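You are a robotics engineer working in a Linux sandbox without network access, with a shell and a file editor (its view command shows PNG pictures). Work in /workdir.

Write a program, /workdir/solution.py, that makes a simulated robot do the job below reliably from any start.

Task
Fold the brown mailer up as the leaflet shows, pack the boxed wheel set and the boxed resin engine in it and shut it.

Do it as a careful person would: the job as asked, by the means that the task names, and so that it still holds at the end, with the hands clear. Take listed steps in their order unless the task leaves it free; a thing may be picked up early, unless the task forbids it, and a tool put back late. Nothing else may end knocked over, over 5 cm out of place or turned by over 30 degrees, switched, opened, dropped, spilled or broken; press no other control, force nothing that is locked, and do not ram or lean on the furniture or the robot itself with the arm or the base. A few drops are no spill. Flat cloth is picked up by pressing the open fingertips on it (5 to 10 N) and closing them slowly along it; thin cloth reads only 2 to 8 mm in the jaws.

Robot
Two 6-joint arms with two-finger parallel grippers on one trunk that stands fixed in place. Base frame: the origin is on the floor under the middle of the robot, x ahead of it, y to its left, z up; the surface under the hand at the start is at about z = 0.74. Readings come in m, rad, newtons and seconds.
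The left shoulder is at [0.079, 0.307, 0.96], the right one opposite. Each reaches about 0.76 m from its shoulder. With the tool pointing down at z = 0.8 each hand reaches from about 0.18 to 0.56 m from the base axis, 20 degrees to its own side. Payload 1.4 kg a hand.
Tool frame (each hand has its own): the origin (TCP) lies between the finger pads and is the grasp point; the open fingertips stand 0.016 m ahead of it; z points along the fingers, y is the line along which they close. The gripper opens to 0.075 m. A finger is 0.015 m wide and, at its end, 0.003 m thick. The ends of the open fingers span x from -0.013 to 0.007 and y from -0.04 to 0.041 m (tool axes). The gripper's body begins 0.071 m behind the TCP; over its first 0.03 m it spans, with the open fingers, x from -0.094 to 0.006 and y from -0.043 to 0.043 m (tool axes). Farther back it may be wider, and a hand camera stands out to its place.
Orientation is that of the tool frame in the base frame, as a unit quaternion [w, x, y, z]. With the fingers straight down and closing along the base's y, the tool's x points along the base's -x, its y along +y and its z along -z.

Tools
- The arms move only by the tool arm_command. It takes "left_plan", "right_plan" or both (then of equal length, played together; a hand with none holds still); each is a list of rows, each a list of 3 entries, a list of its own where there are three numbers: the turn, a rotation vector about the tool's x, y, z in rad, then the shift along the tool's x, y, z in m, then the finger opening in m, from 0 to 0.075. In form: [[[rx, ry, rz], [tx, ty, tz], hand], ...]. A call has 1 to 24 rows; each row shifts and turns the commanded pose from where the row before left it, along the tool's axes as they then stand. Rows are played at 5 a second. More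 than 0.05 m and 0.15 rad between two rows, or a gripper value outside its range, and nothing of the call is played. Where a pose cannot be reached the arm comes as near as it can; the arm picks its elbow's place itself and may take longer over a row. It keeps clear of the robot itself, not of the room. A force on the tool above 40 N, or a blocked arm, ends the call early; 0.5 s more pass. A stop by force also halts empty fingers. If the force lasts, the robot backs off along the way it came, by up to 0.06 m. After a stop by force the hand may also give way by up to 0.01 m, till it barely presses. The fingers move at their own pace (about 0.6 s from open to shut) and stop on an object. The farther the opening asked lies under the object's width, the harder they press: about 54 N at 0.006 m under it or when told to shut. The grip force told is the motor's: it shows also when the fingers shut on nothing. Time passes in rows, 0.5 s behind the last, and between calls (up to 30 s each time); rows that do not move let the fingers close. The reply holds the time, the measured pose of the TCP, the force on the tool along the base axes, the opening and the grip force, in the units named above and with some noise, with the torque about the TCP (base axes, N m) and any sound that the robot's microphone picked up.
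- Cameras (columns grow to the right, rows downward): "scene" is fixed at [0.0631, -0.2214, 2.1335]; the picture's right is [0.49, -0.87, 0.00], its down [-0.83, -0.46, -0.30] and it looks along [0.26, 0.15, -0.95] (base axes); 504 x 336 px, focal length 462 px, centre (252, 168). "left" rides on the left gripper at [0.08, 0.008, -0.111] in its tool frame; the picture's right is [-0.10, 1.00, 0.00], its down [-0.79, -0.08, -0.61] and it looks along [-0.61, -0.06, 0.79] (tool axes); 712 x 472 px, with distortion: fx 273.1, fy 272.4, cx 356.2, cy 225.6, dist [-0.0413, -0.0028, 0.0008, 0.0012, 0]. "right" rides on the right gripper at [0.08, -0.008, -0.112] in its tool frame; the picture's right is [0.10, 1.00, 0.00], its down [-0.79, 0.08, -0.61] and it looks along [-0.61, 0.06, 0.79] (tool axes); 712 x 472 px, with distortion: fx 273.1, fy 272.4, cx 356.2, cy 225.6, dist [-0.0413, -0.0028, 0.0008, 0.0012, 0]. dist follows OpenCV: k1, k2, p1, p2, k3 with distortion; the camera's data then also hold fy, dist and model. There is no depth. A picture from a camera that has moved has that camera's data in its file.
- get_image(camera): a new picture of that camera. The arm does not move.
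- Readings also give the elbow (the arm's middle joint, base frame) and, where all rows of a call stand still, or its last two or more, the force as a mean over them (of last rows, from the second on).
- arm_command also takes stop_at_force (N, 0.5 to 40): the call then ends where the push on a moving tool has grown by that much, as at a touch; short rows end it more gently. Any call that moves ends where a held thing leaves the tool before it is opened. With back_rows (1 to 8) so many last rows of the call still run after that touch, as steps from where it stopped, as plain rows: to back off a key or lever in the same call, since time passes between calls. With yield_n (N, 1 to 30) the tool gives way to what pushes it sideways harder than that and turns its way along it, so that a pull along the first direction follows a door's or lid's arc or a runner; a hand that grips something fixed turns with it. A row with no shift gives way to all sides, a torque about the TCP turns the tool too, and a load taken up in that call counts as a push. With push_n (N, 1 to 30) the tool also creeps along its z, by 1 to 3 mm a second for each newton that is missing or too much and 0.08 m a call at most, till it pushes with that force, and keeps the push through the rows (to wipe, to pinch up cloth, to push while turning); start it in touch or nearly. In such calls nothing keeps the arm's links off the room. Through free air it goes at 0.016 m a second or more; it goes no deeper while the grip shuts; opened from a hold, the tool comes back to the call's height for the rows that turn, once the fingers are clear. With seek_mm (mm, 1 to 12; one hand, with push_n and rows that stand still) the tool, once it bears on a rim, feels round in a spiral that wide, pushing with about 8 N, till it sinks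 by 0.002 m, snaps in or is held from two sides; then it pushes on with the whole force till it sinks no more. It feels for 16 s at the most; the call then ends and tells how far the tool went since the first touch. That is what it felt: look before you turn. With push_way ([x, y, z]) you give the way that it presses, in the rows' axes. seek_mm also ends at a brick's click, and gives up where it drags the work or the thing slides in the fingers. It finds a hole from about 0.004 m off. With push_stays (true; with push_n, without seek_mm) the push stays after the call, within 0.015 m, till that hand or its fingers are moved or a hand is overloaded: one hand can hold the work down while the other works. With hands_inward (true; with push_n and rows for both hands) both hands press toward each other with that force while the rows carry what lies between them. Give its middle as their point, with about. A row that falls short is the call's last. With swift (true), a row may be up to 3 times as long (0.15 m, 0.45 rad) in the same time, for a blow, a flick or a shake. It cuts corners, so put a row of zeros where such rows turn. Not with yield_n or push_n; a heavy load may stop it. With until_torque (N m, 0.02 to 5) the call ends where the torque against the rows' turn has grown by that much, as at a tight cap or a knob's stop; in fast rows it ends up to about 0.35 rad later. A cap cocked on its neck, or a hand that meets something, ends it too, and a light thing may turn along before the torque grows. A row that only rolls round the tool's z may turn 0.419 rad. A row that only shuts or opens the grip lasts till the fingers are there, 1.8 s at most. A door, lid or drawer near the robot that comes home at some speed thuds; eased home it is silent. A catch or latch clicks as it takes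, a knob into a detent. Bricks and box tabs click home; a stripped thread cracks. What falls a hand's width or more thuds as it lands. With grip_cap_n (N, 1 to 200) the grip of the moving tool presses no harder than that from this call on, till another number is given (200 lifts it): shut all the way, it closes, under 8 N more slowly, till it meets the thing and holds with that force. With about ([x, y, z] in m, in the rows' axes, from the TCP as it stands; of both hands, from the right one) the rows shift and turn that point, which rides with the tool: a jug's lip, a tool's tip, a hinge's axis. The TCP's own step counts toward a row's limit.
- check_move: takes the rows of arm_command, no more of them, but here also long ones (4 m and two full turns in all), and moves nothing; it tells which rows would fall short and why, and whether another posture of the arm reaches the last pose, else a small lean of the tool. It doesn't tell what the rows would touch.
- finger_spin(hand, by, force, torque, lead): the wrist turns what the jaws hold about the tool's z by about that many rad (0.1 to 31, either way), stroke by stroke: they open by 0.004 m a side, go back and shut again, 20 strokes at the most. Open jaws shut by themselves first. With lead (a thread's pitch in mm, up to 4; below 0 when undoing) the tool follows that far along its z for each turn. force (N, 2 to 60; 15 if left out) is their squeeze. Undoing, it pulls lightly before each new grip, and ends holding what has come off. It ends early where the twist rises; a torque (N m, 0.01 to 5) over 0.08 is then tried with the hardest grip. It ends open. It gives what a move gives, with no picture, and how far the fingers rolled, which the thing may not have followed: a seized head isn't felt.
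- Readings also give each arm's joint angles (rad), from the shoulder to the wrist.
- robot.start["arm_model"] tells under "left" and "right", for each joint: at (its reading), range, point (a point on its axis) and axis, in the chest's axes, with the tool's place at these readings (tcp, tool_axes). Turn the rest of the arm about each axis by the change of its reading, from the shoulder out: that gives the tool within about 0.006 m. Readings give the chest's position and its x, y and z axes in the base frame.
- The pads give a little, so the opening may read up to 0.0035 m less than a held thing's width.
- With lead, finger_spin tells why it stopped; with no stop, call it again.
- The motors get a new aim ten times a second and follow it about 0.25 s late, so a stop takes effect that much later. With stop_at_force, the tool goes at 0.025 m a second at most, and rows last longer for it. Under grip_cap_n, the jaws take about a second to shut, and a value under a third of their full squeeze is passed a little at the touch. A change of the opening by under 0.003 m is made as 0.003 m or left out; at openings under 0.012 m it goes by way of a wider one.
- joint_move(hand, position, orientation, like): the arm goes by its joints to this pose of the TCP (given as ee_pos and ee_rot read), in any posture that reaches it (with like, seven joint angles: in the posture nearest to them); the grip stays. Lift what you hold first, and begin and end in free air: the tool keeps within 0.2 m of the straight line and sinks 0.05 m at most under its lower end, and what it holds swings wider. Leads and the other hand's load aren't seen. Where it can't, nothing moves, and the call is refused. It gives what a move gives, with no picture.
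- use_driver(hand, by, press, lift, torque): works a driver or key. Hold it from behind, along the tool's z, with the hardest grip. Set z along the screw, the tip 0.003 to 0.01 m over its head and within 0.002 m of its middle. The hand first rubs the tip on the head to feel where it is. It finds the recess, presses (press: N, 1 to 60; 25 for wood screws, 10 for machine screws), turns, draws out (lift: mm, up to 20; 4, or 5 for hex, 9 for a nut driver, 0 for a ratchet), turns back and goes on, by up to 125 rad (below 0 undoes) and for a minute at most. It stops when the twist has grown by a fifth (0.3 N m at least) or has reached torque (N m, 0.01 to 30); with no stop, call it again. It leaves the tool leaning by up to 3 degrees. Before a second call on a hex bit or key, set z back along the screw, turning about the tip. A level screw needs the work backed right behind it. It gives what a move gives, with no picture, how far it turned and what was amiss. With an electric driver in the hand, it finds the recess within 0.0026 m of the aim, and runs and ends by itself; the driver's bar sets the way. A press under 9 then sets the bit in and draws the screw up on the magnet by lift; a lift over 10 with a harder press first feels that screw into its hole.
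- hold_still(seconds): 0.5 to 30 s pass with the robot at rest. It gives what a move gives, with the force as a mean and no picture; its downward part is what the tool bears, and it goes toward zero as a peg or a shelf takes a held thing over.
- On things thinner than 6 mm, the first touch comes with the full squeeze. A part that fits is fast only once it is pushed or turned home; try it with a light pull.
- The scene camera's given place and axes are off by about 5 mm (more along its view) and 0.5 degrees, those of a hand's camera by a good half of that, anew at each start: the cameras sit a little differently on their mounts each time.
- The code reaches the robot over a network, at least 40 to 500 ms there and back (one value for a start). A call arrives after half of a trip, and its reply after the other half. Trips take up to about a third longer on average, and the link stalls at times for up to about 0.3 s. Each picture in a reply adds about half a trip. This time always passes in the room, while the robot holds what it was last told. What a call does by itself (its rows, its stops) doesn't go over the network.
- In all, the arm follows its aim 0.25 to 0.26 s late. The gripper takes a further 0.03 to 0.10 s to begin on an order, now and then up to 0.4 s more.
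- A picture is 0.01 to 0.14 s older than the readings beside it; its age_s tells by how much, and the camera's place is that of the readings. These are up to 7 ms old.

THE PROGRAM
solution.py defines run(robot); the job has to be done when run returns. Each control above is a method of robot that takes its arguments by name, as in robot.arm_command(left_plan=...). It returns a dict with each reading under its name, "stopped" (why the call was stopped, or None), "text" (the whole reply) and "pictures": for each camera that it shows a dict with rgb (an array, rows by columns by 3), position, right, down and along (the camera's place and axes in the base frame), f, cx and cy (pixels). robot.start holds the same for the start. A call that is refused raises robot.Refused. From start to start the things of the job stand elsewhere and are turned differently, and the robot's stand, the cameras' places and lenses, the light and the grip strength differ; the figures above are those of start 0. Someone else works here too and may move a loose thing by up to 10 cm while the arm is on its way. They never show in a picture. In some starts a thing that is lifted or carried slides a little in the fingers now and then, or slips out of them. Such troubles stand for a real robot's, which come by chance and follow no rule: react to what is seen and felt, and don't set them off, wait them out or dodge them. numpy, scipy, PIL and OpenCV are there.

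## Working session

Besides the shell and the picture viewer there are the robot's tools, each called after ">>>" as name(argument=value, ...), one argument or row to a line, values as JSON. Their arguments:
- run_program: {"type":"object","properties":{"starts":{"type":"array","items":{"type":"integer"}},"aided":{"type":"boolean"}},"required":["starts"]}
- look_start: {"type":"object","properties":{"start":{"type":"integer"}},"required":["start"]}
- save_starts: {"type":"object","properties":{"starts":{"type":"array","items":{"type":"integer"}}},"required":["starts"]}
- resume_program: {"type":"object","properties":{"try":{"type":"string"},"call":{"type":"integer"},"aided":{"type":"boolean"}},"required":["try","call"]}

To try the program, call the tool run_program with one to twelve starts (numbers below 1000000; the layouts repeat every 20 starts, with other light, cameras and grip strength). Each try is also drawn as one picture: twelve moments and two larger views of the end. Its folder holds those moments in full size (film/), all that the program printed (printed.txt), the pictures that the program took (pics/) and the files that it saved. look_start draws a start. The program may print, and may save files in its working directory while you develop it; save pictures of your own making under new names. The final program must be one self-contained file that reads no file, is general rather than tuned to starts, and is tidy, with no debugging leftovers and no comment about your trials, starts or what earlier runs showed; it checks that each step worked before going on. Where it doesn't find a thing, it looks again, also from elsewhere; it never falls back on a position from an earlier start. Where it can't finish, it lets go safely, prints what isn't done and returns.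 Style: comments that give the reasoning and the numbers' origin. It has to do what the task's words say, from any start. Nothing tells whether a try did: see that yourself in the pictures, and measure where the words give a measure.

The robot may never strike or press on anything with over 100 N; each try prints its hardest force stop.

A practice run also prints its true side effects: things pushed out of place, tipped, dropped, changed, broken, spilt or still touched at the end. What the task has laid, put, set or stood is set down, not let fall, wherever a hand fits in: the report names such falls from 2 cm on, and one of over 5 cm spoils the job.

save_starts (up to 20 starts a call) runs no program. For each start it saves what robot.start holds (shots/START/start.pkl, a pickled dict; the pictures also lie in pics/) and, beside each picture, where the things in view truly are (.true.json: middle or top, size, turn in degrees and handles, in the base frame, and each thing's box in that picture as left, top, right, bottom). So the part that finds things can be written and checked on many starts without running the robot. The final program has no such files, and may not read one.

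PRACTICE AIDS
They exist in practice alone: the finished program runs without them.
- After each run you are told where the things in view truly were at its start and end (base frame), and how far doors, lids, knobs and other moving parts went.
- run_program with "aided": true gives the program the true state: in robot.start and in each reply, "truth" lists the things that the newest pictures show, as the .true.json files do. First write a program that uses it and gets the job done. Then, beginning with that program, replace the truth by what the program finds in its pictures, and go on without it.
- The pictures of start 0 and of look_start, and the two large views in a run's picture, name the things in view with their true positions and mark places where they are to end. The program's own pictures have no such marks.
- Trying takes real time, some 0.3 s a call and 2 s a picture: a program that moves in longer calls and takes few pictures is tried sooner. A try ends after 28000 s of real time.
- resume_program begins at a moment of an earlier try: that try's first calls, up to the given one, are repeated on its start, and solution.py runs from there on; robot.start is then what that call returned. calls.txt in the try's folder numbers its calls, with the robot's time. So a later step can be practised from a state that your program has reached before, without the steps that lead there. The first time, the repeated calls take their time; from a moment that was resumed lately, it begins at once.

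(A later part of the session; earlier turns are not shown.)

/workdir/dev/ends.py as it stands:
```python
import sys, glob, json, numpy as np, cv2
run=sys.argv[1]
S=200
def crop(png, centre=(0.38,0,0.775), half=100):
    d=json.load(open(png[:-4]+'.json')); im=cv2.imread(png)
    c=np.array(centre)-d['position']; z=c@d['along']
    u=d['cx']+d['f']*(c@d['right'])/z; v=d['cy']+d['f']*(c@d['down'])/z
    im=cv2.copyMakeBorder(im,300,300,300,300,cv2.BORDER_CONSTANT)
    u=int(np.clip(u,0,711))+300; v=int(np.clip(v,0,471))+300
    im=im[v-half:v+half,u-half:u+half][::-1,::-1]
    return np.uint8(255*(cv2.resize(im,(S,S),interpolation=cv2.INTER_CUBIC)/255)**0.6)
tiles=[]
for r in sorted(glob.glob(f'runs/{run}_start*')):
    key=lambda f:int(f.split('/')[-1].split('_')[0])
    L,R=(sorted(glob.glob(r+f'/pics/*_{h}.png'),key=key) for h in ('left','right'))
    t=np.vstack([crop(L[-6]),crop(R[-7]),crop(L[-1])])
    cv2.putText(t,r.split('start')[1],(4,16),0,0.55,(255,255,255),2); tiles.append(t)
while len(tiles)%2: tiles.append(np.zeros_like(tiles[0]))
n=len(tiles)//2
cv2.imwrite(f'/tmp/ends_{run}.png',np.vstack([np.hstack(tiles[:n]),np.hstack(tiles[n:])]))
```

View /tmp/seq.png

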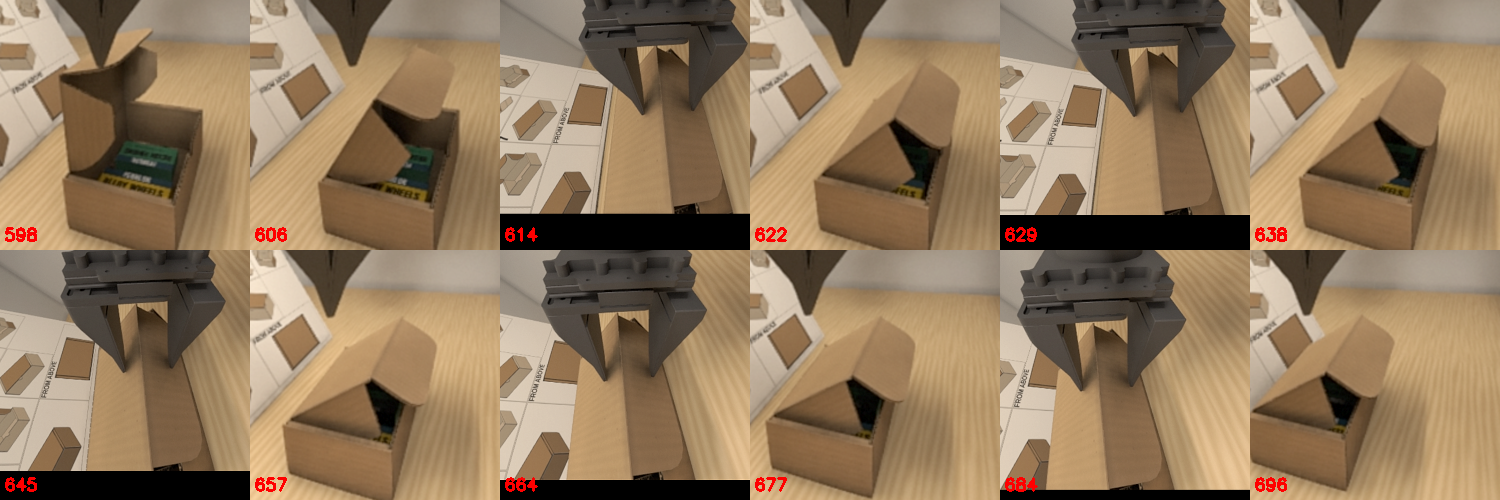

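>>> run_program(
  starts=[234],
  aided=true,
)

```text
start 234: the program ran to its end; ended at 1209 s after 573 calls; force stops 0; side effects: none; picture: runs/104_start234/film.png
truly, at the start (base frame, m): brown mailer middle [0.253, -0.026, 0.741], turned -116.0 degrees; boxed wheel set middle [0.446, 0.226, 0.749], turned -135.0 degrees; brown mailer inside top [0.256, -0.028, 0.743], turned -116.0 degrees; boxed resin engine middle [0.469, -0.28, 0.749], turned -44.0 degrees; brown mailer left wall top middle [0.323, 0.117, 0.741], turned to 0.0 degrees (shut 90.0, open 0.0); brown mailer left inner wall middle [0.339, 0.148, 0.741], turned to 0.0 degrees (shut 90.0, open 0.0); brown mailer left outer wall middle [0.308, 0.086, 0.741], turned to -0.0 degrees (shut 90.0, open 0.0); brown mailer left front ear middle [0.226, 0.115, 0.741], turned to -0.0 degrees (shut 90.0, open 0.0); brown mailer left back ear middle [0.381, 0.038, 0.741], turned to 0.0 degrees (shut 90.0, open 0.0); brown mailer front wall middle [0.174, 0.012, 0.741], turned to 0.0 degrees (shut 90.0, open 0.0); brown mailer back wall middle [0.332, -0.065, 0.741], turned to -0.0 degrees (shut 90.0, open 0.0); brown mailer left lid wing middle [0.456, -0.009, 0.741], turned to 0.0 degrees (shut 90.0, open 0.0); brown mailer lid middle [0.409, -0.104, 0.741], turned to -0.0 degrees (shut 90.0, open 0.0); brown mailer right inner wall middle [0.167, -0.2, 0.741], turned to 0.0 degrees (shut 90.0, open 0.0); brown mailer right front ear middle [0.124, -0.091, 0.741], turned to -0.0 degrees (shut 90.0, open 0.0); brown mailer right outer wall middle [0.197, -0.138, 0.741], turned to -0.0 degrees (shut 90.0, open 0.0)
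truly, at the end (base frame, m): brown mailer right wall top middle [0.373, -0.09, 0.804], turned to 92.7 degrees (shut 90.0, open 0.0); folded blue t-shirt middle [0.46, 0.703, 0.771], turned -89.0 degrees; brown mailer left wall top middle [0.37, 0.09, 0.804], turned to 92.7 degrees (shut 90.0, open 0.0); brown mailer right outer wall middle [0.373, -0.094, 0.773], turned to 89.6 degrees (shut 90.0, open 0.0); brown mailer left outer wall middle [0.37, 0.093, 0.773], turned to 89.6 degrees (shut 90.0, open 0.0); brown mailer right inner wall middle [0.373, -0.087, 0.773], turned to 86.6 degrees (shut 90.0, open 0.0); folded blue t-shirt middle [0.463, 0.707, 0.75], turned -91.0 degrees; brown mailer left inner wall middle [0.37, 0.086, 0.773], turned to 86.6 degrees (shut 90.0, open 0.0); brown mailer left lid wing middle [0.371, 0.08, 0.779], turned to 93.2 degrees (shut 90.0, open 0.0); brown mailer lid middle [0.372, 0.0, 0.802], turned to 91.2 degrees (shut 90.0, open 0.0); brown mailer front wall middle [0.314, -0.001, 0.773], turned to 89.2 degrees (shut 90.0, open 0.0)
truly, parts that move: brown mailer left wall top turns from 90 (shut) to 0 (open) degrees: 0 at the start, -1.4 to 94.1 on the way, 92.7 at the end; brown mailer left inner wall turns from 90 (shut) to 0 (open) degrees: 0 at the start, -0.1 to 132.1 on the way, 86.6 at the end; brown mailer left outer wall turns from 90 (shut) to 0 (open) degrees: -0 at the start, -0 to 93.8 on the way, 89.6 at the end; brown mailer left front ear turns from 90 (shut) to 0 (open) degrees: -0 at the start, -4.9 to 116.1 on the way, 89.5 at the end; brown mailer left back ear turns from 90 (shut) to 0 (open) degrees: 0 at the start, -9.1 to 115.6 on the way, 89.5 at the end; brown mailer front wall turns from 90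 (shut) to 0 (open) degrees: 0 at the start, 0 to 137.3 on the way, 89.2 at the end; brown mailer back wall turns from 90 (shut) to 0 (open) degrees: -0 at the start, -0.1 to 92 on the way, 91.2 at the end; brown mailer left lid wing turns from 90 (shut) to 0 (open) degrees: 0 at the start, -24.1 to 163.1 on the way, 93.2 at the end
```

```bash
cd /workdir && cat src/*.py > solution.py && cmp solution.py /tmp/solution_final2.py && echo restored && wc -l src/*.py && python3 dev/ends.py 103 && ls runs | tail -15
```

```text
restored
   340 src/a_geom.py
   436 src/b_vision.py
   196 src/c_rig.py
   282 src/d_job.py
   359 src/e_fold.py
   138 src/f_pack.py
   159 src/g_lid.py
    29 src/h_run.py
  1939 total
102_start77
102_start78
102_start82
102_start88
103_start230
103_start231
103_start232
103_start233
103_start234
103_start235
103_start236
103_start237
103_start238
103_start239
104_start234
```

```bash
cd /workdir && cat src/g_lid.py src/h_run.py
```

```text
# --------------------------------------------------------------------------- the leaflet's steps 6 and 7

class Shutting(Workbench):
    """Folding the lid's wings and tuck flap in, and tucking the lid into the box."""

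    def holding(self, hand, z, opening, force=0, y=50):
        return self.at(hand, (-57, y, z), pointing(-90, 54), opening, 0, (0, 0, -force))

    def hold_box(self, hand):
        """Grip the front wall and bear down; the hand leans far out, so that the lid's flap clears it."""
        way = [self.holding(hand, 100, 25, y=170), self.holding(hand, 88, 25)]
        self.glide(**{hand: way, OTHER[hand]: self.park(OTHER[hand])})
        self.rig.move(step=0.01, squeeze=200, rest=2, **{hand: [self.holding(hand, 51, opening) for opening in (25, 0)]})
        self.check_grip(hand)
        self.rig.move(step=0.01, **{hand: self.holding(hand, 51, 0, 9)})

    def free_box(self, hand):
        self.rig.move(step=0.015, **{hand: [self.holding(hand, *a) for a in ((51, 0), (51, 25), (51, 25), (85, 25))]})
        self.glide(**{hand: self.holding(hand, 100, 25, y=170)})

    def crease_wing(self, hand):
        """Bend a wing in to 113, which is as far as the fingers fit between it and the lid; it rests near 63."""
        self.hold_box(OTHER[hand])
        grip = "wing", (185, 121), edgewise(-135, -1)
        self.take(hand, *grip, 40)
        self.bend(hand, *grip, [dict(wing=113, lid=-3)], down=0, rest=12)
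        self.bend(hand, *grip, [dict(wing=65)], down=0)
        self.leave(hand, 0.045, 0.03)
        self.aside(hand)
        self.free_box(OTHER[hand])

    def crease_flap(self, hand):
        """Bend the flap in, with the lid leaning back so that the wrist need not turn as far; it rests near 52."""
        self.hold_box(OTHER[hand])
        grip = "flap", (262, 30), edgewise(-140, -1)
        self.take(hand, *grip, 40, rise=0)
        self.bend(hand, *grip, [dict(lid=-10, flap=50), dict(lid=-22, flap=102)], down=0, rest=12)
        self.bend(hand, *grip, [dict(lid=-5, flap=57)], down=0)
        self.leave(hand, 0.045, 0.03)
        self.aside(hand)
        self.free_box(OTHER[hand])
        self.expect(hand, lid=-2, flap=52)

    def astride(self, hand, point, tilt, opening, finger, force=0):
        """Fingers closing along x, with the one nearer to the robot (-1) or the farther one (1) at `point`."""
        R = pointing(0, tilt, -90)
        return self.at(hand, point, R, opening, finger * np.sign(R[0, 1]), (0, 0, -force))

    def pinch_flap(self, hand):
        """With the far finger behind the lid, sweep the flap down with the near one and squeeze it to about 155."""
        def pose(x, z, opening, tilt=15, y=5):
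            return self.astride(hand, (x, y, z), tilt, opening, -1)

        self.glide(**{hand: [pose(40, 225, 70, 28, 200), pose(42, 222, 70, 28)], OTHER[hand]: self.park(OTHER[hand])})
        path = [pose(*stage) for stage in ((42, 198, 70, 25), (20, 188, 70, 20), (1, 170, 70), (-1, 150, 64), (6, 133, 56),
                                           (19, 131, 22), (26, 133, 15))]
        self.rig.move(step=0.007, rest=12, **{hand: path})
        self.expect(hand, lid=3, flap=87)
        self.rig.move(step=0.01, **{hand: [pose(6, 135, 60), pose(-8, 165, 70), pose(-8, 200, 70, 25)]})
        self.glide(**{hand: pose(-8, 200, 70, 25, 220)})

    def pinch_wing(self, hand):
        """From the side, with one finger behind the lid, sweep the wing round with the other and squeeze it flat."""
        self.hold_box(OTHER[hand])
        R = rot("y", 90 - self.mailer["back"] - self.mailer["lid"]) @ pointing(-90, 71)
        path = [self.at(hand, self.place(hand, "lid", (163, y, ahead)), R, opening, -np.sign(R[0, 1]))
                for ahead, y, opening in ((50, 190, 60), (34, 125, 60), (36, 83, 58), (33, 64, 54), (27, 56, 44), (9, 55, 11),
                                          (36, 170, 58))]
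        self.glide(**{hand: path[:2]})
        self.rig.move(step=0.007, rest=12, **{hand: path[2:6]})
        self.expect(hand, wing=91)
        self.rig.move(step=0.01, **{hand: [path[4], path[2]]})
        self.glide(**{hand: path[6]})
        self.free_box(OTHER[hand])

    def lower_lid(self, hand):
        """Lay the slanting side of the shut fingers on the lid's fold and bear down; a level push would tip the light box.

        The wings enter the box on the way. Bent to nearly 60, the lid comes to rest near 32."""
        def pose(lid, force=0, up=0, y=0):
            tip = self.place(hand, "lid", (230, y, -1.4), lid=lid) + [22, 0, up - 12]
            return self.at(hand, tip, pointing(0, 40, -90), push=(0, 0, -force))

        now = self.mailer["lid"]
        self.glide(**{hand: [pose(now, 0, 45, y) for y in (200, 0)], OTHER[hand]: self.park(OTHER[hand])})
        self.rig.move(step=0.006, rest=6, **{hand: [pose(now)] + [pose(lid, 2) for lid in np.linspace(now, 64, 6)]})
        self.rig.move(step=0.012, **{hand: [pose(50, 1), pose(36), pose(30, 0, 55)]})
        self.expect(hand, lid=32)

    def tuck(self, hand):
        """Pinch the flap toward the lid, lead it in behind the front wall, and press the lid home.

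        The flap's edge comes down to the rim with the lid at 60, and passes inside it only if the flap is bent past 105. So
        it is pinched to 122 with the lid at 55. The fingertips lie equally far from the fold and the hand turns with the
        lid, whose spring keeps the wedge from slipping out of the fingers."""
        rig = self.rig
        rest, flap = self.mailer["lid"], self.mailer["flap"]

        def wedge(lid, flap, wider=0, least=0, up=0, y=0):
            """The wrist needs a tilt of at `least` so much higher up; the far finger then lies nearer to the fold."""
            near = self.place(hand, "flap", (272, y, -1.4), lid=lid, flap=flap)
            ahead, _, higher = self.place(hand, "lid", (186, y, -1.4), lid=lid) - near
            tilt = max(least, np.degrees(np.arctan2(higher, ahead)))
            normal, across = (rot("y", -angle)[:, 0] for angle in (lid, tilt))
            opening = min(75, normal @ [ahead, 0, higher] / (normal @ across) + wider)
            pose = self.astride(hand, near + [0, 0, up], tilt, opening, -1, np.clip((lid - rest) / 10, 0, 3))
            return pose._replace(contact=pose.contact * [1, 0, 1])

        self.glide(**{hand: [wedge(rest, flap, 30, 18, 45, y) for y in (200, 0)], OTHER[hand]: self.park(OTHER[hand])})
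        lid = max(55, rest + 3)
        rig.move(step=0.006, rest=2, **{hand: [wedge(rest, flap, 14, 10), wedge(rest + 3, flap + 2, 3, 6),
                                               wedge((rest + lid) / 2 + 2, flap + 2, 3, 2), wedge(lid, flap + 3, 1)]})
        rig.move(step=0.003, rest=2, **{hand: [wedge(lid, 100), wedge(lid, 112), wedge(lid, 122)]})
        rig.move(step=0.005, **{hand: [wedge(62, 122), wedge(69, 120)]})
        self.expect(hand, lid=70, flap=117)
        self.survey(OTHER[hand])
        # The hand hides much of the flap, so a third doubt is put to the test: with its flap outside, the lid springs open.
        if (self.mailer["flap"] < 96 or self.mailer["lid"] < 63) and self.doubts < 2:
            self.doubts += 1
            self.expect(hand, lid=41, flap=flap)
            raise Trouble("the flap has missed the box")
        rig.sweep(8, 0.006, **{hand: [self.on_lid(hand, 73, 0, 12, 47)] + [self.on_lid(hand, lid) for lid in (76, 83, 90)]})
        self.bear_on_lid(hand)

    def on_lid(self, hand, lid, force=0, tilt=10, opening=66):
        """The far finger on the lid, 4 cm from its fold, and the near one in front of the box."""
        return self.astride(hand, self.place(hand, "lid", (190, 0, -1.4), lid=lid), tilt, opening, 1, force)

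    def bear_on_lid(self, hand):
        """Press the lid home, and ease off slowly so that the flap can spring out against the front wall first."""
        self.rig.move(step=0.005, rest=10, **{hand: self.on_lid(hand, 90, 16)})
        self.rig.move(step=0.005, **{hand: self.on_lid(hand, 90, 8)})
        self.rig.move(step=0.0004, rest=5, **{hand: self.on_lid(hand, 90)})
        self.expect(hand, lid=90, flap=90)
        self.lift(hand, by=0.1)

    def press_lid(self, hand):
        """Press a lid down that is tucked in but stands proud of the walls."""
        pose = self.on_lid(hand, self.mailer["lid"])
        way = [pose._replace(p=pose.p + [0, 0, z]) for z in (0.1, 0.015)]
        self.glide(**{hand: way, OTHER[hand]: self.park(OTHER[hand])})
        self.rig.move(step=0.005, **{hand: pose})
        self.bear_on_lid(hand)

    def shut(self):
        """Wings and flap have to rest near 90 to enter the box: each is first creased, then squeezed flat."""
        step, past, ahead = self.step, self.past, (0.36, 0.425, 2)
        for hand in HANDS:
            step(f"crease the {hand} wing of the lid", past(hand + " wing", 48), self.crease_wing, hand, ahead=ahead)
        step("crease the tuck flap", past("flap", 42), self.crease_flap, "right", ahead=ahead)
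        step("fold the tuck flap in", past("flap", 72), self.pinch_flap, "right", ahead=ahead, due=True)
        for hand in HANDS[::-1]:
            step(f"fold the {hand} wing in", past(hand + " wing", 87), self.pinch_wing, hand, ahead=ahead, due=True)
        step("lower the lid", past("lid", 23), self.lower_lid, "left", ahead=ahead)
        step("tuck the lid in", past("lid", 78), self.tuck, "left", tries=5)
        step("press the lid flush", past("lid", 89), self.press_lid, "left")
        self.aside(*HANDS)


# --------------------------------------------------------------------------- the whole job

class Job(Folding, Packing, Shutting):
    def prepare(self):
        """Choose where the flat blank is worked on, and clear the items away from there.

        The leaflet stands just beyond the blank, so the flap's edge (0.284 m from the middle) goes hardly farther out
        than the blank reaches now; within that, the span is the one in which the ear and the back wall can be reached."""
        far = self.mailer.marks()[0][:, 0].max()
        middle = np.clip(far - 0.277, 0.283, 0.345)
        self.flat = middle - 0.012, middle + 0.012
        self.survey()
        self.make_room()
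        self.survey()


def run(robot):
    job = Job(robot)
    stages = [(job.calibrate, "find the mailer"), (job.prepare, "make room"), (job.fold, "fold the mailer up"),
              (job.pack, "pack the wheel set and the resin engine"), (job.shut, "shut the mailer")]
    for i, (stage, _) in enumerate(stages):
        try:
            stage()
        except (Failure, Trouble, robot.Refused) as reason:
            with suppress(robot.Refused):
                job.let_go()
            print(f"Stopped: {reason}. Not done: {', '.join(what for _, what in stages[i:])}.")
            return
    print("The mailer is folded, packed and shut.")
```

View /tmp/ends_103.png

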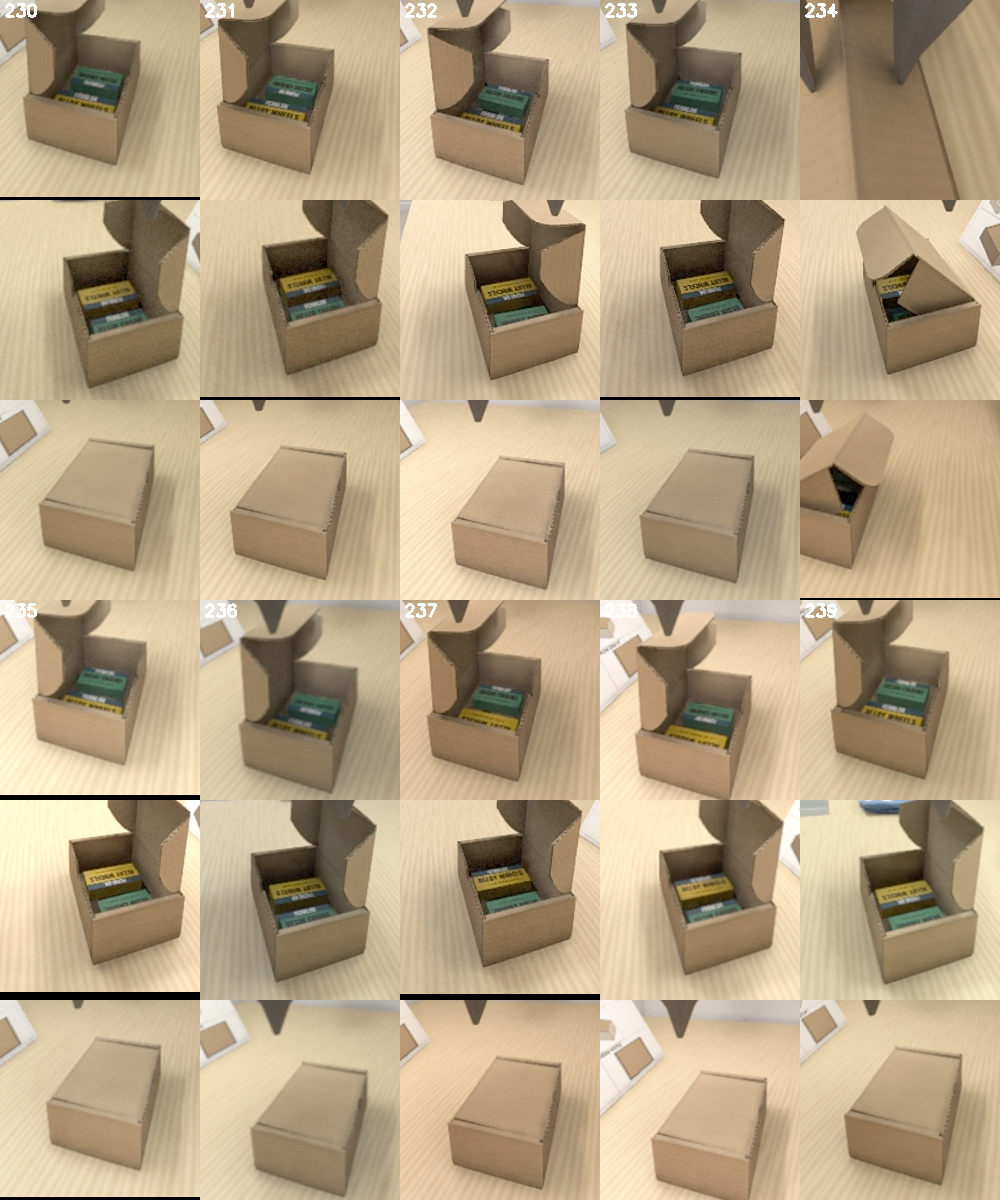

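```bash
cd /workdir && cat src/d_job.py
```

```text
# --------------------------------------------------------------------------- what all steps share

class Workbench:
    """The robot at the mailer.

    Places are in mm in the mailer's frame, angles in degrees and forces in N. They are written for the left hand
    and mirrored for the right one. A place on a panel is given by where it lies on the flat blank."""

    def __init__(self, robot):
        self.rig = Rig(robot)
        self.mailer = None       # as it should stand now
        self.seen = None         # as it stood in the last pictures
        self.views = {}          # those pictures
        self.flat = None         # the span of distances at which the flat blank is worked on
        self.item = None         # the item that is being worked on
        self.latched = set()     # the sides whose tabs have clicked home
        self.doubts = 0          # how often the tuck flap has seemed to miss the box

    # ---- poses

    def at(self, hand, point, R, opening=0, finger=0, push=(0, 0, 0), frame=None):
        """Pose with a fingertip (-1, 1, or 0 for midway) at `point` of the mailer's frame, or of `frame`.

        The fingertips touch 16 mm ahead of the TCP and 4 mm toward the camera."""
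        mirror, frame = np.array([1, SIDE[hand], 1]), frame or self.mailer
        axes = frame.axes * mirror
        R, tip = axes @ R * mirror, np.array([4, finger * opening / 2, 16]) * mirror * MM
        return Pose(frame.origin + axes @ point * MM - R @ tip, R, opening * MM, axes @ push, tip)

    def on(self, hand, panel, point, R, opening=0, finger=0, push=(0, 0, 0), **folds):
        """As `at`, for a place on the flat blank that is carried along by `panel` as the creases stand, or as `folds` say."""
        shape = self.mailer.folded(hand, **folds)
        carry, origin = (part[NAMES.index(panel_name(hand, panel))] for part in shape.frames())
        carry = carry @ shape.axes.T
        flat = self.at(hand, point, R, opening, finger, push)
        return flat._replace(p=origin + carry @ (flat.p - shape.origin), R=carry @ flat.R)

    def place(self, hand, panel, point, **folds):
        """Where a place on the flat blank gets to, in the terms of `at`."""
        pose = self.on(hand, panel, point, DOWN, **folds)
        return (pose.p + pose.R @ pose.contact - self.mailer.origin) @ self.mailer.axes * [1, SIDE[hand], 1] / MM

    def tip(self, hand, finger=0):
        """Where a fingertip is, in the terms of `at`."""
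        p, R, opening, *_ = self.rig.pose(hand)
        tip = p + R @ [4 * MM, finger * SIDE[hand] * opening / 2, 16 * MM]
        return (tip - self.mailer.origin) @ self.mailer.axes * [1, SIDE[hand], 1] / MM

    def park(self, hand, opening=0):
        """Out to the side, clear of the work and of the other arm."""
        return Pose(np.array([0.3, SIDE[hand] * 0.42, 0.94]), rot("z", -SIDE[hand] * 30) @ rot("y", -10) @ DOWN, opening)

    # ---- looking

    def find_blank(self):
        """Find the flat blank in whichever camera shows it best. Returns which hands saw their own fingertips."""
        rig, cal = self.rig, self.rig.calibration
        mounted = dict.fromkeys(HANDS, False)
        for x, y, z, azimuth in ((0.3, 0.2, 0.95, 60), (0.4, 0.15, 0.97, 40), (0.33, 0.28, 0.92, 80)):
            self.hover(**{h: Pose(np.array([x, SIDE[h] * y, z]), pointing(-SIDE[h] * azimuth), OPEN) for h in HANDS})
            views = [rig.look(h) for h in HANDS]
            mounted = {view.name: mounted[view.name] or cal.learn_mount(view) for view in views}
            self.aside(*HANDS)
            views.append(rig.look("scene"))
            (best, first), *others = sorted(((search_blank(view), view) for view in views), key=lambda pair: -pair[0][0])
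            if cal.learn(first, *cal.anew(best[1:])):
                for _, view in others:
                    cal.learn(view, cal.x, cal.cov)
                return mounted
        raise Failure("could not find the mailer")

    def calibrate(self):
        """Use the flat blank as a chart: pictures of it from the working postures tell where each hand truly is."""
        rig, cal = self.rig, self.rig.calibration
        mounted = self.find_blank()

        def learn(**poses):
            self.hover(**{h: pose._replace(opening=0 if mounted[h] else OPEN) for h, pose in poses.items()})
            for view in map(rig.look, poses):
                mounted[view.name] = mounted[view.name] or cal.learn_mount(view)
                if not cal.learn(view, cal.x, cal.cov):
                    # The blank may have been moved: search the whole picture.
                    cal.learn(view, *cal.anew(search_blank(view)[1:]))

        # The postures are taken near the middle, where the mailer will be worked on.
        frame = Mailer(*np.clip(cal.x[cal.PLACE], (0.3, -0.03, -0.1), (0.37, 0.03, 0.1)))
        for hand in HANDS:
            for point, *angles in (((40, 140, 90), -90, 35, 0), ((30, 40, 150), -50, 15, 0), ((30, 0, 90), -30, 30, 50),
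                                   ((50, 10, 70), -50, 10, 0), ((0, 0, 80), -60, 30, -70), ((20, 100, 60), -70, 5, -30)):
                with suppress(Trouble):
                    learn(**{hand: self.at(hand, point, pointing(*angles), frame=frame)})
            self.aside(hand)
        self.mailer = Mailer(*cal.x[cal.PLACE])
        for formed in (True, False):
            learn(**{h: self.lookout(h, formed) for h in HANDS})
        self.mailer, self.seen = (Mailer(*cal.x[cal.PLACE]) for _ in range(2))

    def lookout(self, hand, formed, shift=(0, 0, 0)):
        """A pose from which a hand's camera sees the mailer past the shut fingers; farther off once the box is formed."""
        frame = Mailer(*np.clip(self.mailer.state[:3], (0.32, -0.1, -0.1), (0.45, 0.1, 0.1)))
        point, R = ((-50, 210, 240), pointing(-62, 40)) if formed else ((-60, 145, 200), pointing(-56, 16))
        return self.at(hand, np.add(point, shift), R, frame=frame)

    def track(self):
        """Update the mailer's place and folds from new pictures. False if it is not found, or not where it was."""
        self.views = {h: self.rig.look(h) for h in HANDS}
        firm = {panel_name(h, name) for h in self.latched
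                for name in ("front", "back", "front ear", "back ear", "outer", "top", "inner")}
        found = Sighting(list(self.views.values()), self.rig.calibration, self.seen, self.mailer, firm).solve()
        # A right fit finds an edge in the pictures at some 0.7 of its visible marks or more.
        if found.support < 0.58:
            return False
        moved = np.linalg.norm(found.state[:2] - self.mailer.state[:2])
        self.mailer, self.seen = Mailer.of(found.state), Mailer.of(found.state.copy())
        return moved < 0.03

    def survey(self, *hands):
        """Bring the given hands, or both, to their lookouts and find the mailer; look again from elsewhere if need be."""
        formed = len(self.latched) == 2
        for shift in ((0, 0, 0), (0, 0, 0), (-10, 40, 20), (20, 70, 0), (-30, 0, 30)):
            self.hover(**{h: self.lookout(h, formed, shift) for h in hands or HANDS})
            if self.track():
                return
        raise Failure("could not find the mailer again")

    def expect(self, hand, **folds):
        """Note how the creases should stand now; the next fit starts from there as well as from the last sighting."""
        self.mailer = self.mailer.folded(hand, **folds)

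    # ---- handling card

    def glide(self, **paths):
        """Move fast through free air."""
        self.rig.move(step=0.03, **paths)

    def hover(self, **paths):
        """Glide, and let the soft arm settle for a picture."""
        self.rig.move(step=0.03, rest=2, **paths)

    def aside(self, *hands):
        self.glide(**{h: self.park(h) for h in hands})

    def lift(self, *hands, by=0.06):
        """Take the push off, then rise straight up."""
        rig = self.rig
        free = {h: Pose(*rig.pose(h)[:2], rig.aim[h].opening) for h in hands}
        rig.move(step=0.02, **{h: [pose._replace(p=pose.p + [0, 0, z]) for z in (0.004, by)] for h, pose in free.items()})

    def press(self, hand, point, R, force, opening=75, finger=0, above=60):
        """Come down on the card and bear on it."""
        self.glide(**{hand: [self.at(hand, (*point, z), R, opening, finger) for z in (above, 14)]})
        path = [self.at(hand, (*point, 1), R, opening, finger, (0, 0, -f)) for f in (0, force)]
        self.rig.move(step=0.005, rest=1, **{hand: path})

    def anchor(self, hand, y=47):
        """Pin the bottom to the table, leaning away from the side that the other hand works on."""
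        self.press(hand, (-8, y), rot("x", -15) @ pointing(0, 21), 15, 4, above=130)

    def shove(self, **ends):
        """Slide what the fingertips bear on along the table; its friction takes about 0.4 of their load."""
        rig = self.rig
        pulls = {h: -0.4 * end.push[2] * unit((end.p - rig.aim[h].p) * [1, 1, 0]) for h, end in ends.items()}
        for _ in range(4):
            rig.move(step=0.012, rest=2, **{h: end._replace(push=end.push + pulls[h]) for h, end in ends.items()})
            if all(np.linalg.norm((end.p - rig.pose(h).p)[:2]) < 0.007 for h, end in ends.items()):
                break
            # The soft arm has stopped short: pull with what it takes, but not so hard that the fingertips slip.
            pulls = {h: limited(rig.force(h) * [1, 1, 0], -0.8 * end.push[2]) for h, end in ends.items()}

    def take(self, hand, panel, point, R, opening=30, away=0.04, rise=0.05):
        """Slide the open fingers over a panel and grip it by its faces."""
        rig = self.rig
        pose = self.on(hand, panel, (*point, 0), R, opening)
        near = pose._replace(p=pose.p - away * pose.R[:, 2])
        self.glide(**{hand: [near._replace(p=near.p + [0, 0, rise]), near]})
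        rig.move(step=0.008, **{hand: pose})
        rig.move(step=0.005, rest=2, squeeze=200, **{hand: pose._replace(opening=0)})
        self.check_grip(hand)

    def check_grip(self, hand):
        """Gripped card reads about 2 mm in the jaws."""
        if self.rig.pose(hand).opening < MM:
            raise Trouble("the fingers missed the card")

    def bend(self, hand, panel, point, R, stages, down=5, inward=0, rest=1):
        """Lead a gripped panel through the given fold angles, bearing down so that the bottom stays on the table."""
        path = []
        for folds in stages:
            change = self.mailer.folded(hand, **folds).state - self.mailer.state
            count = 1 + int(np.degrees(np.abs(change).max()) / 15)
            for _ in range(count):
                self.mailer = self.mailer.moved(change / count)
                path.append(self.on(hand, panel, (*point, 0), R, push=(0, -inward, -down)))
        self.rig.move(step=0.01, rest=rest, **{hand: path})

    def leave(self, hand, away=0.04, opening=0.03):
        """Open and draw back along the fingers, then up."""
        rig = self.rig
        pose = Pose(*rig.pose(hand)[:2], opening)
        rig.move(step=0.008, rest=1, **{hand: pose})
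        pose = pose._replace(p=pose.p - away * pose.R[:, 2])
        rig.move(step=0.015, **{hand: [pose, pose._replace(p=pose.p + [0, 0, 0.05])]})

    def let_go(self):
        """Open the hands a little, draw them back from whatever they touch, and park them."""
        rig = self.rig
        rig.carrying = False
        for step, wider, back, up in ((0.01, 0.016, 0, 0), (0.015, 0, 0.05, 0.02), (0.02, 0, 0, 0.09)):
            rig.aim = {h: rig.pose(h) for h in HANDS}
            goals = {h: Pose(p - back * R[:, 2] + [0, 0, up * (p[2] < 0.92)], R, min(OPEN, opening + wider))
                     for h, (p, R, opening, *_) in rig.aim.items()}
            with suppress(Trouble):
                rig.move(step, squeeze=200, **goals)
        for hand in HANDS:
            try:
                self.aside(hand)
            except Trouble:
                rig.unwind(hand, self.park(hand))

    # ---- steps

    def past(self, panel, degrees):
        return lambda: self.mailer[panel] > degrees

    def step(self, what, done, action, *arguments, ahead=None, tries=4, due=False):
        """Repeat an action until the pictures show that it is `done`; if it is `due`, do it once in any case.

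        The mailer is first brought to `ahead` (see `centre`), the span in which the joints allow the action's poses."""
        for left in range(tries, -1, -1):
            try:
                if not due and done():
                    return
                if not left:
                    break
                if ahead:
                    self.centre(*ahead)
                action(*arguments)
                due = False
                self.survey()
            except Trouble:
                self.let_go()
                self.survey()
        raise Failure("could not " + what)

    def drag(self, x):
        """Slide and turn the mailer with a hand on each of its flat sides, or on a wing where the side is too near."""
        near = {h: self.at(h, (10, 130, 0), DOWN).p[0] < 0.28 and self.mailer["back"] < 5 for h in HANDS}

        def poses(z, force=0):
            yaw = np.degrees(self.mailer.state[2])
            return {h: self.at(h, (175, 112, z) if near[h] else (10, 130, z), pointing(-97 + 25 * near[h] - SIDE[h] * yaw, 28),
                               4, 0, (0, 0, -force)) for h in HANDS}

        self.glide(**poses(90))
        self.glide(**poses(14))
        for force in (0, 6):
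            self.rig.move(step=0.005, **poses(1, force))
        self.mailer.state[:3] = x, 0, 0
        self.shove(**poses(1, 6))
        self.lift(*HANDS, by=0.09)

    def carry(self, x):
        """Slide and turn the mailer by its raised front wall."""
        hand = "left" if self.mailer.state[1] > 0 else "right"
        grip = "front", (-104, 28), edgewise(-15, 1)
        self.aside(OTHER[hand])
        self.take(hand, *grip, 36)
        self.mailer.state[:3] = x, 0, 0
        self.bend(hand, *grip, [{}], down=1.5, rest=3)
        self.leave(hand)

    def centre(self, near, far, slack=1):
        """Bring the mailer square before the robot, between `near` and `far` m ahead; `slack` scales what counts as
        square."""
        def there():
            x, y, yaw = self.mailer.state[:3]
            return near < x < far and abs(y) < 0.022 * slack and abs(yaw) < np.radians(4) * slack

        flat = all(self.mailer[hand + " outer"] < 15 for hand in HANDS)
        self.step("bring the mailer within reach", there, self.drag if flat else self.carry, (near + far) / 2, tries=5)
```

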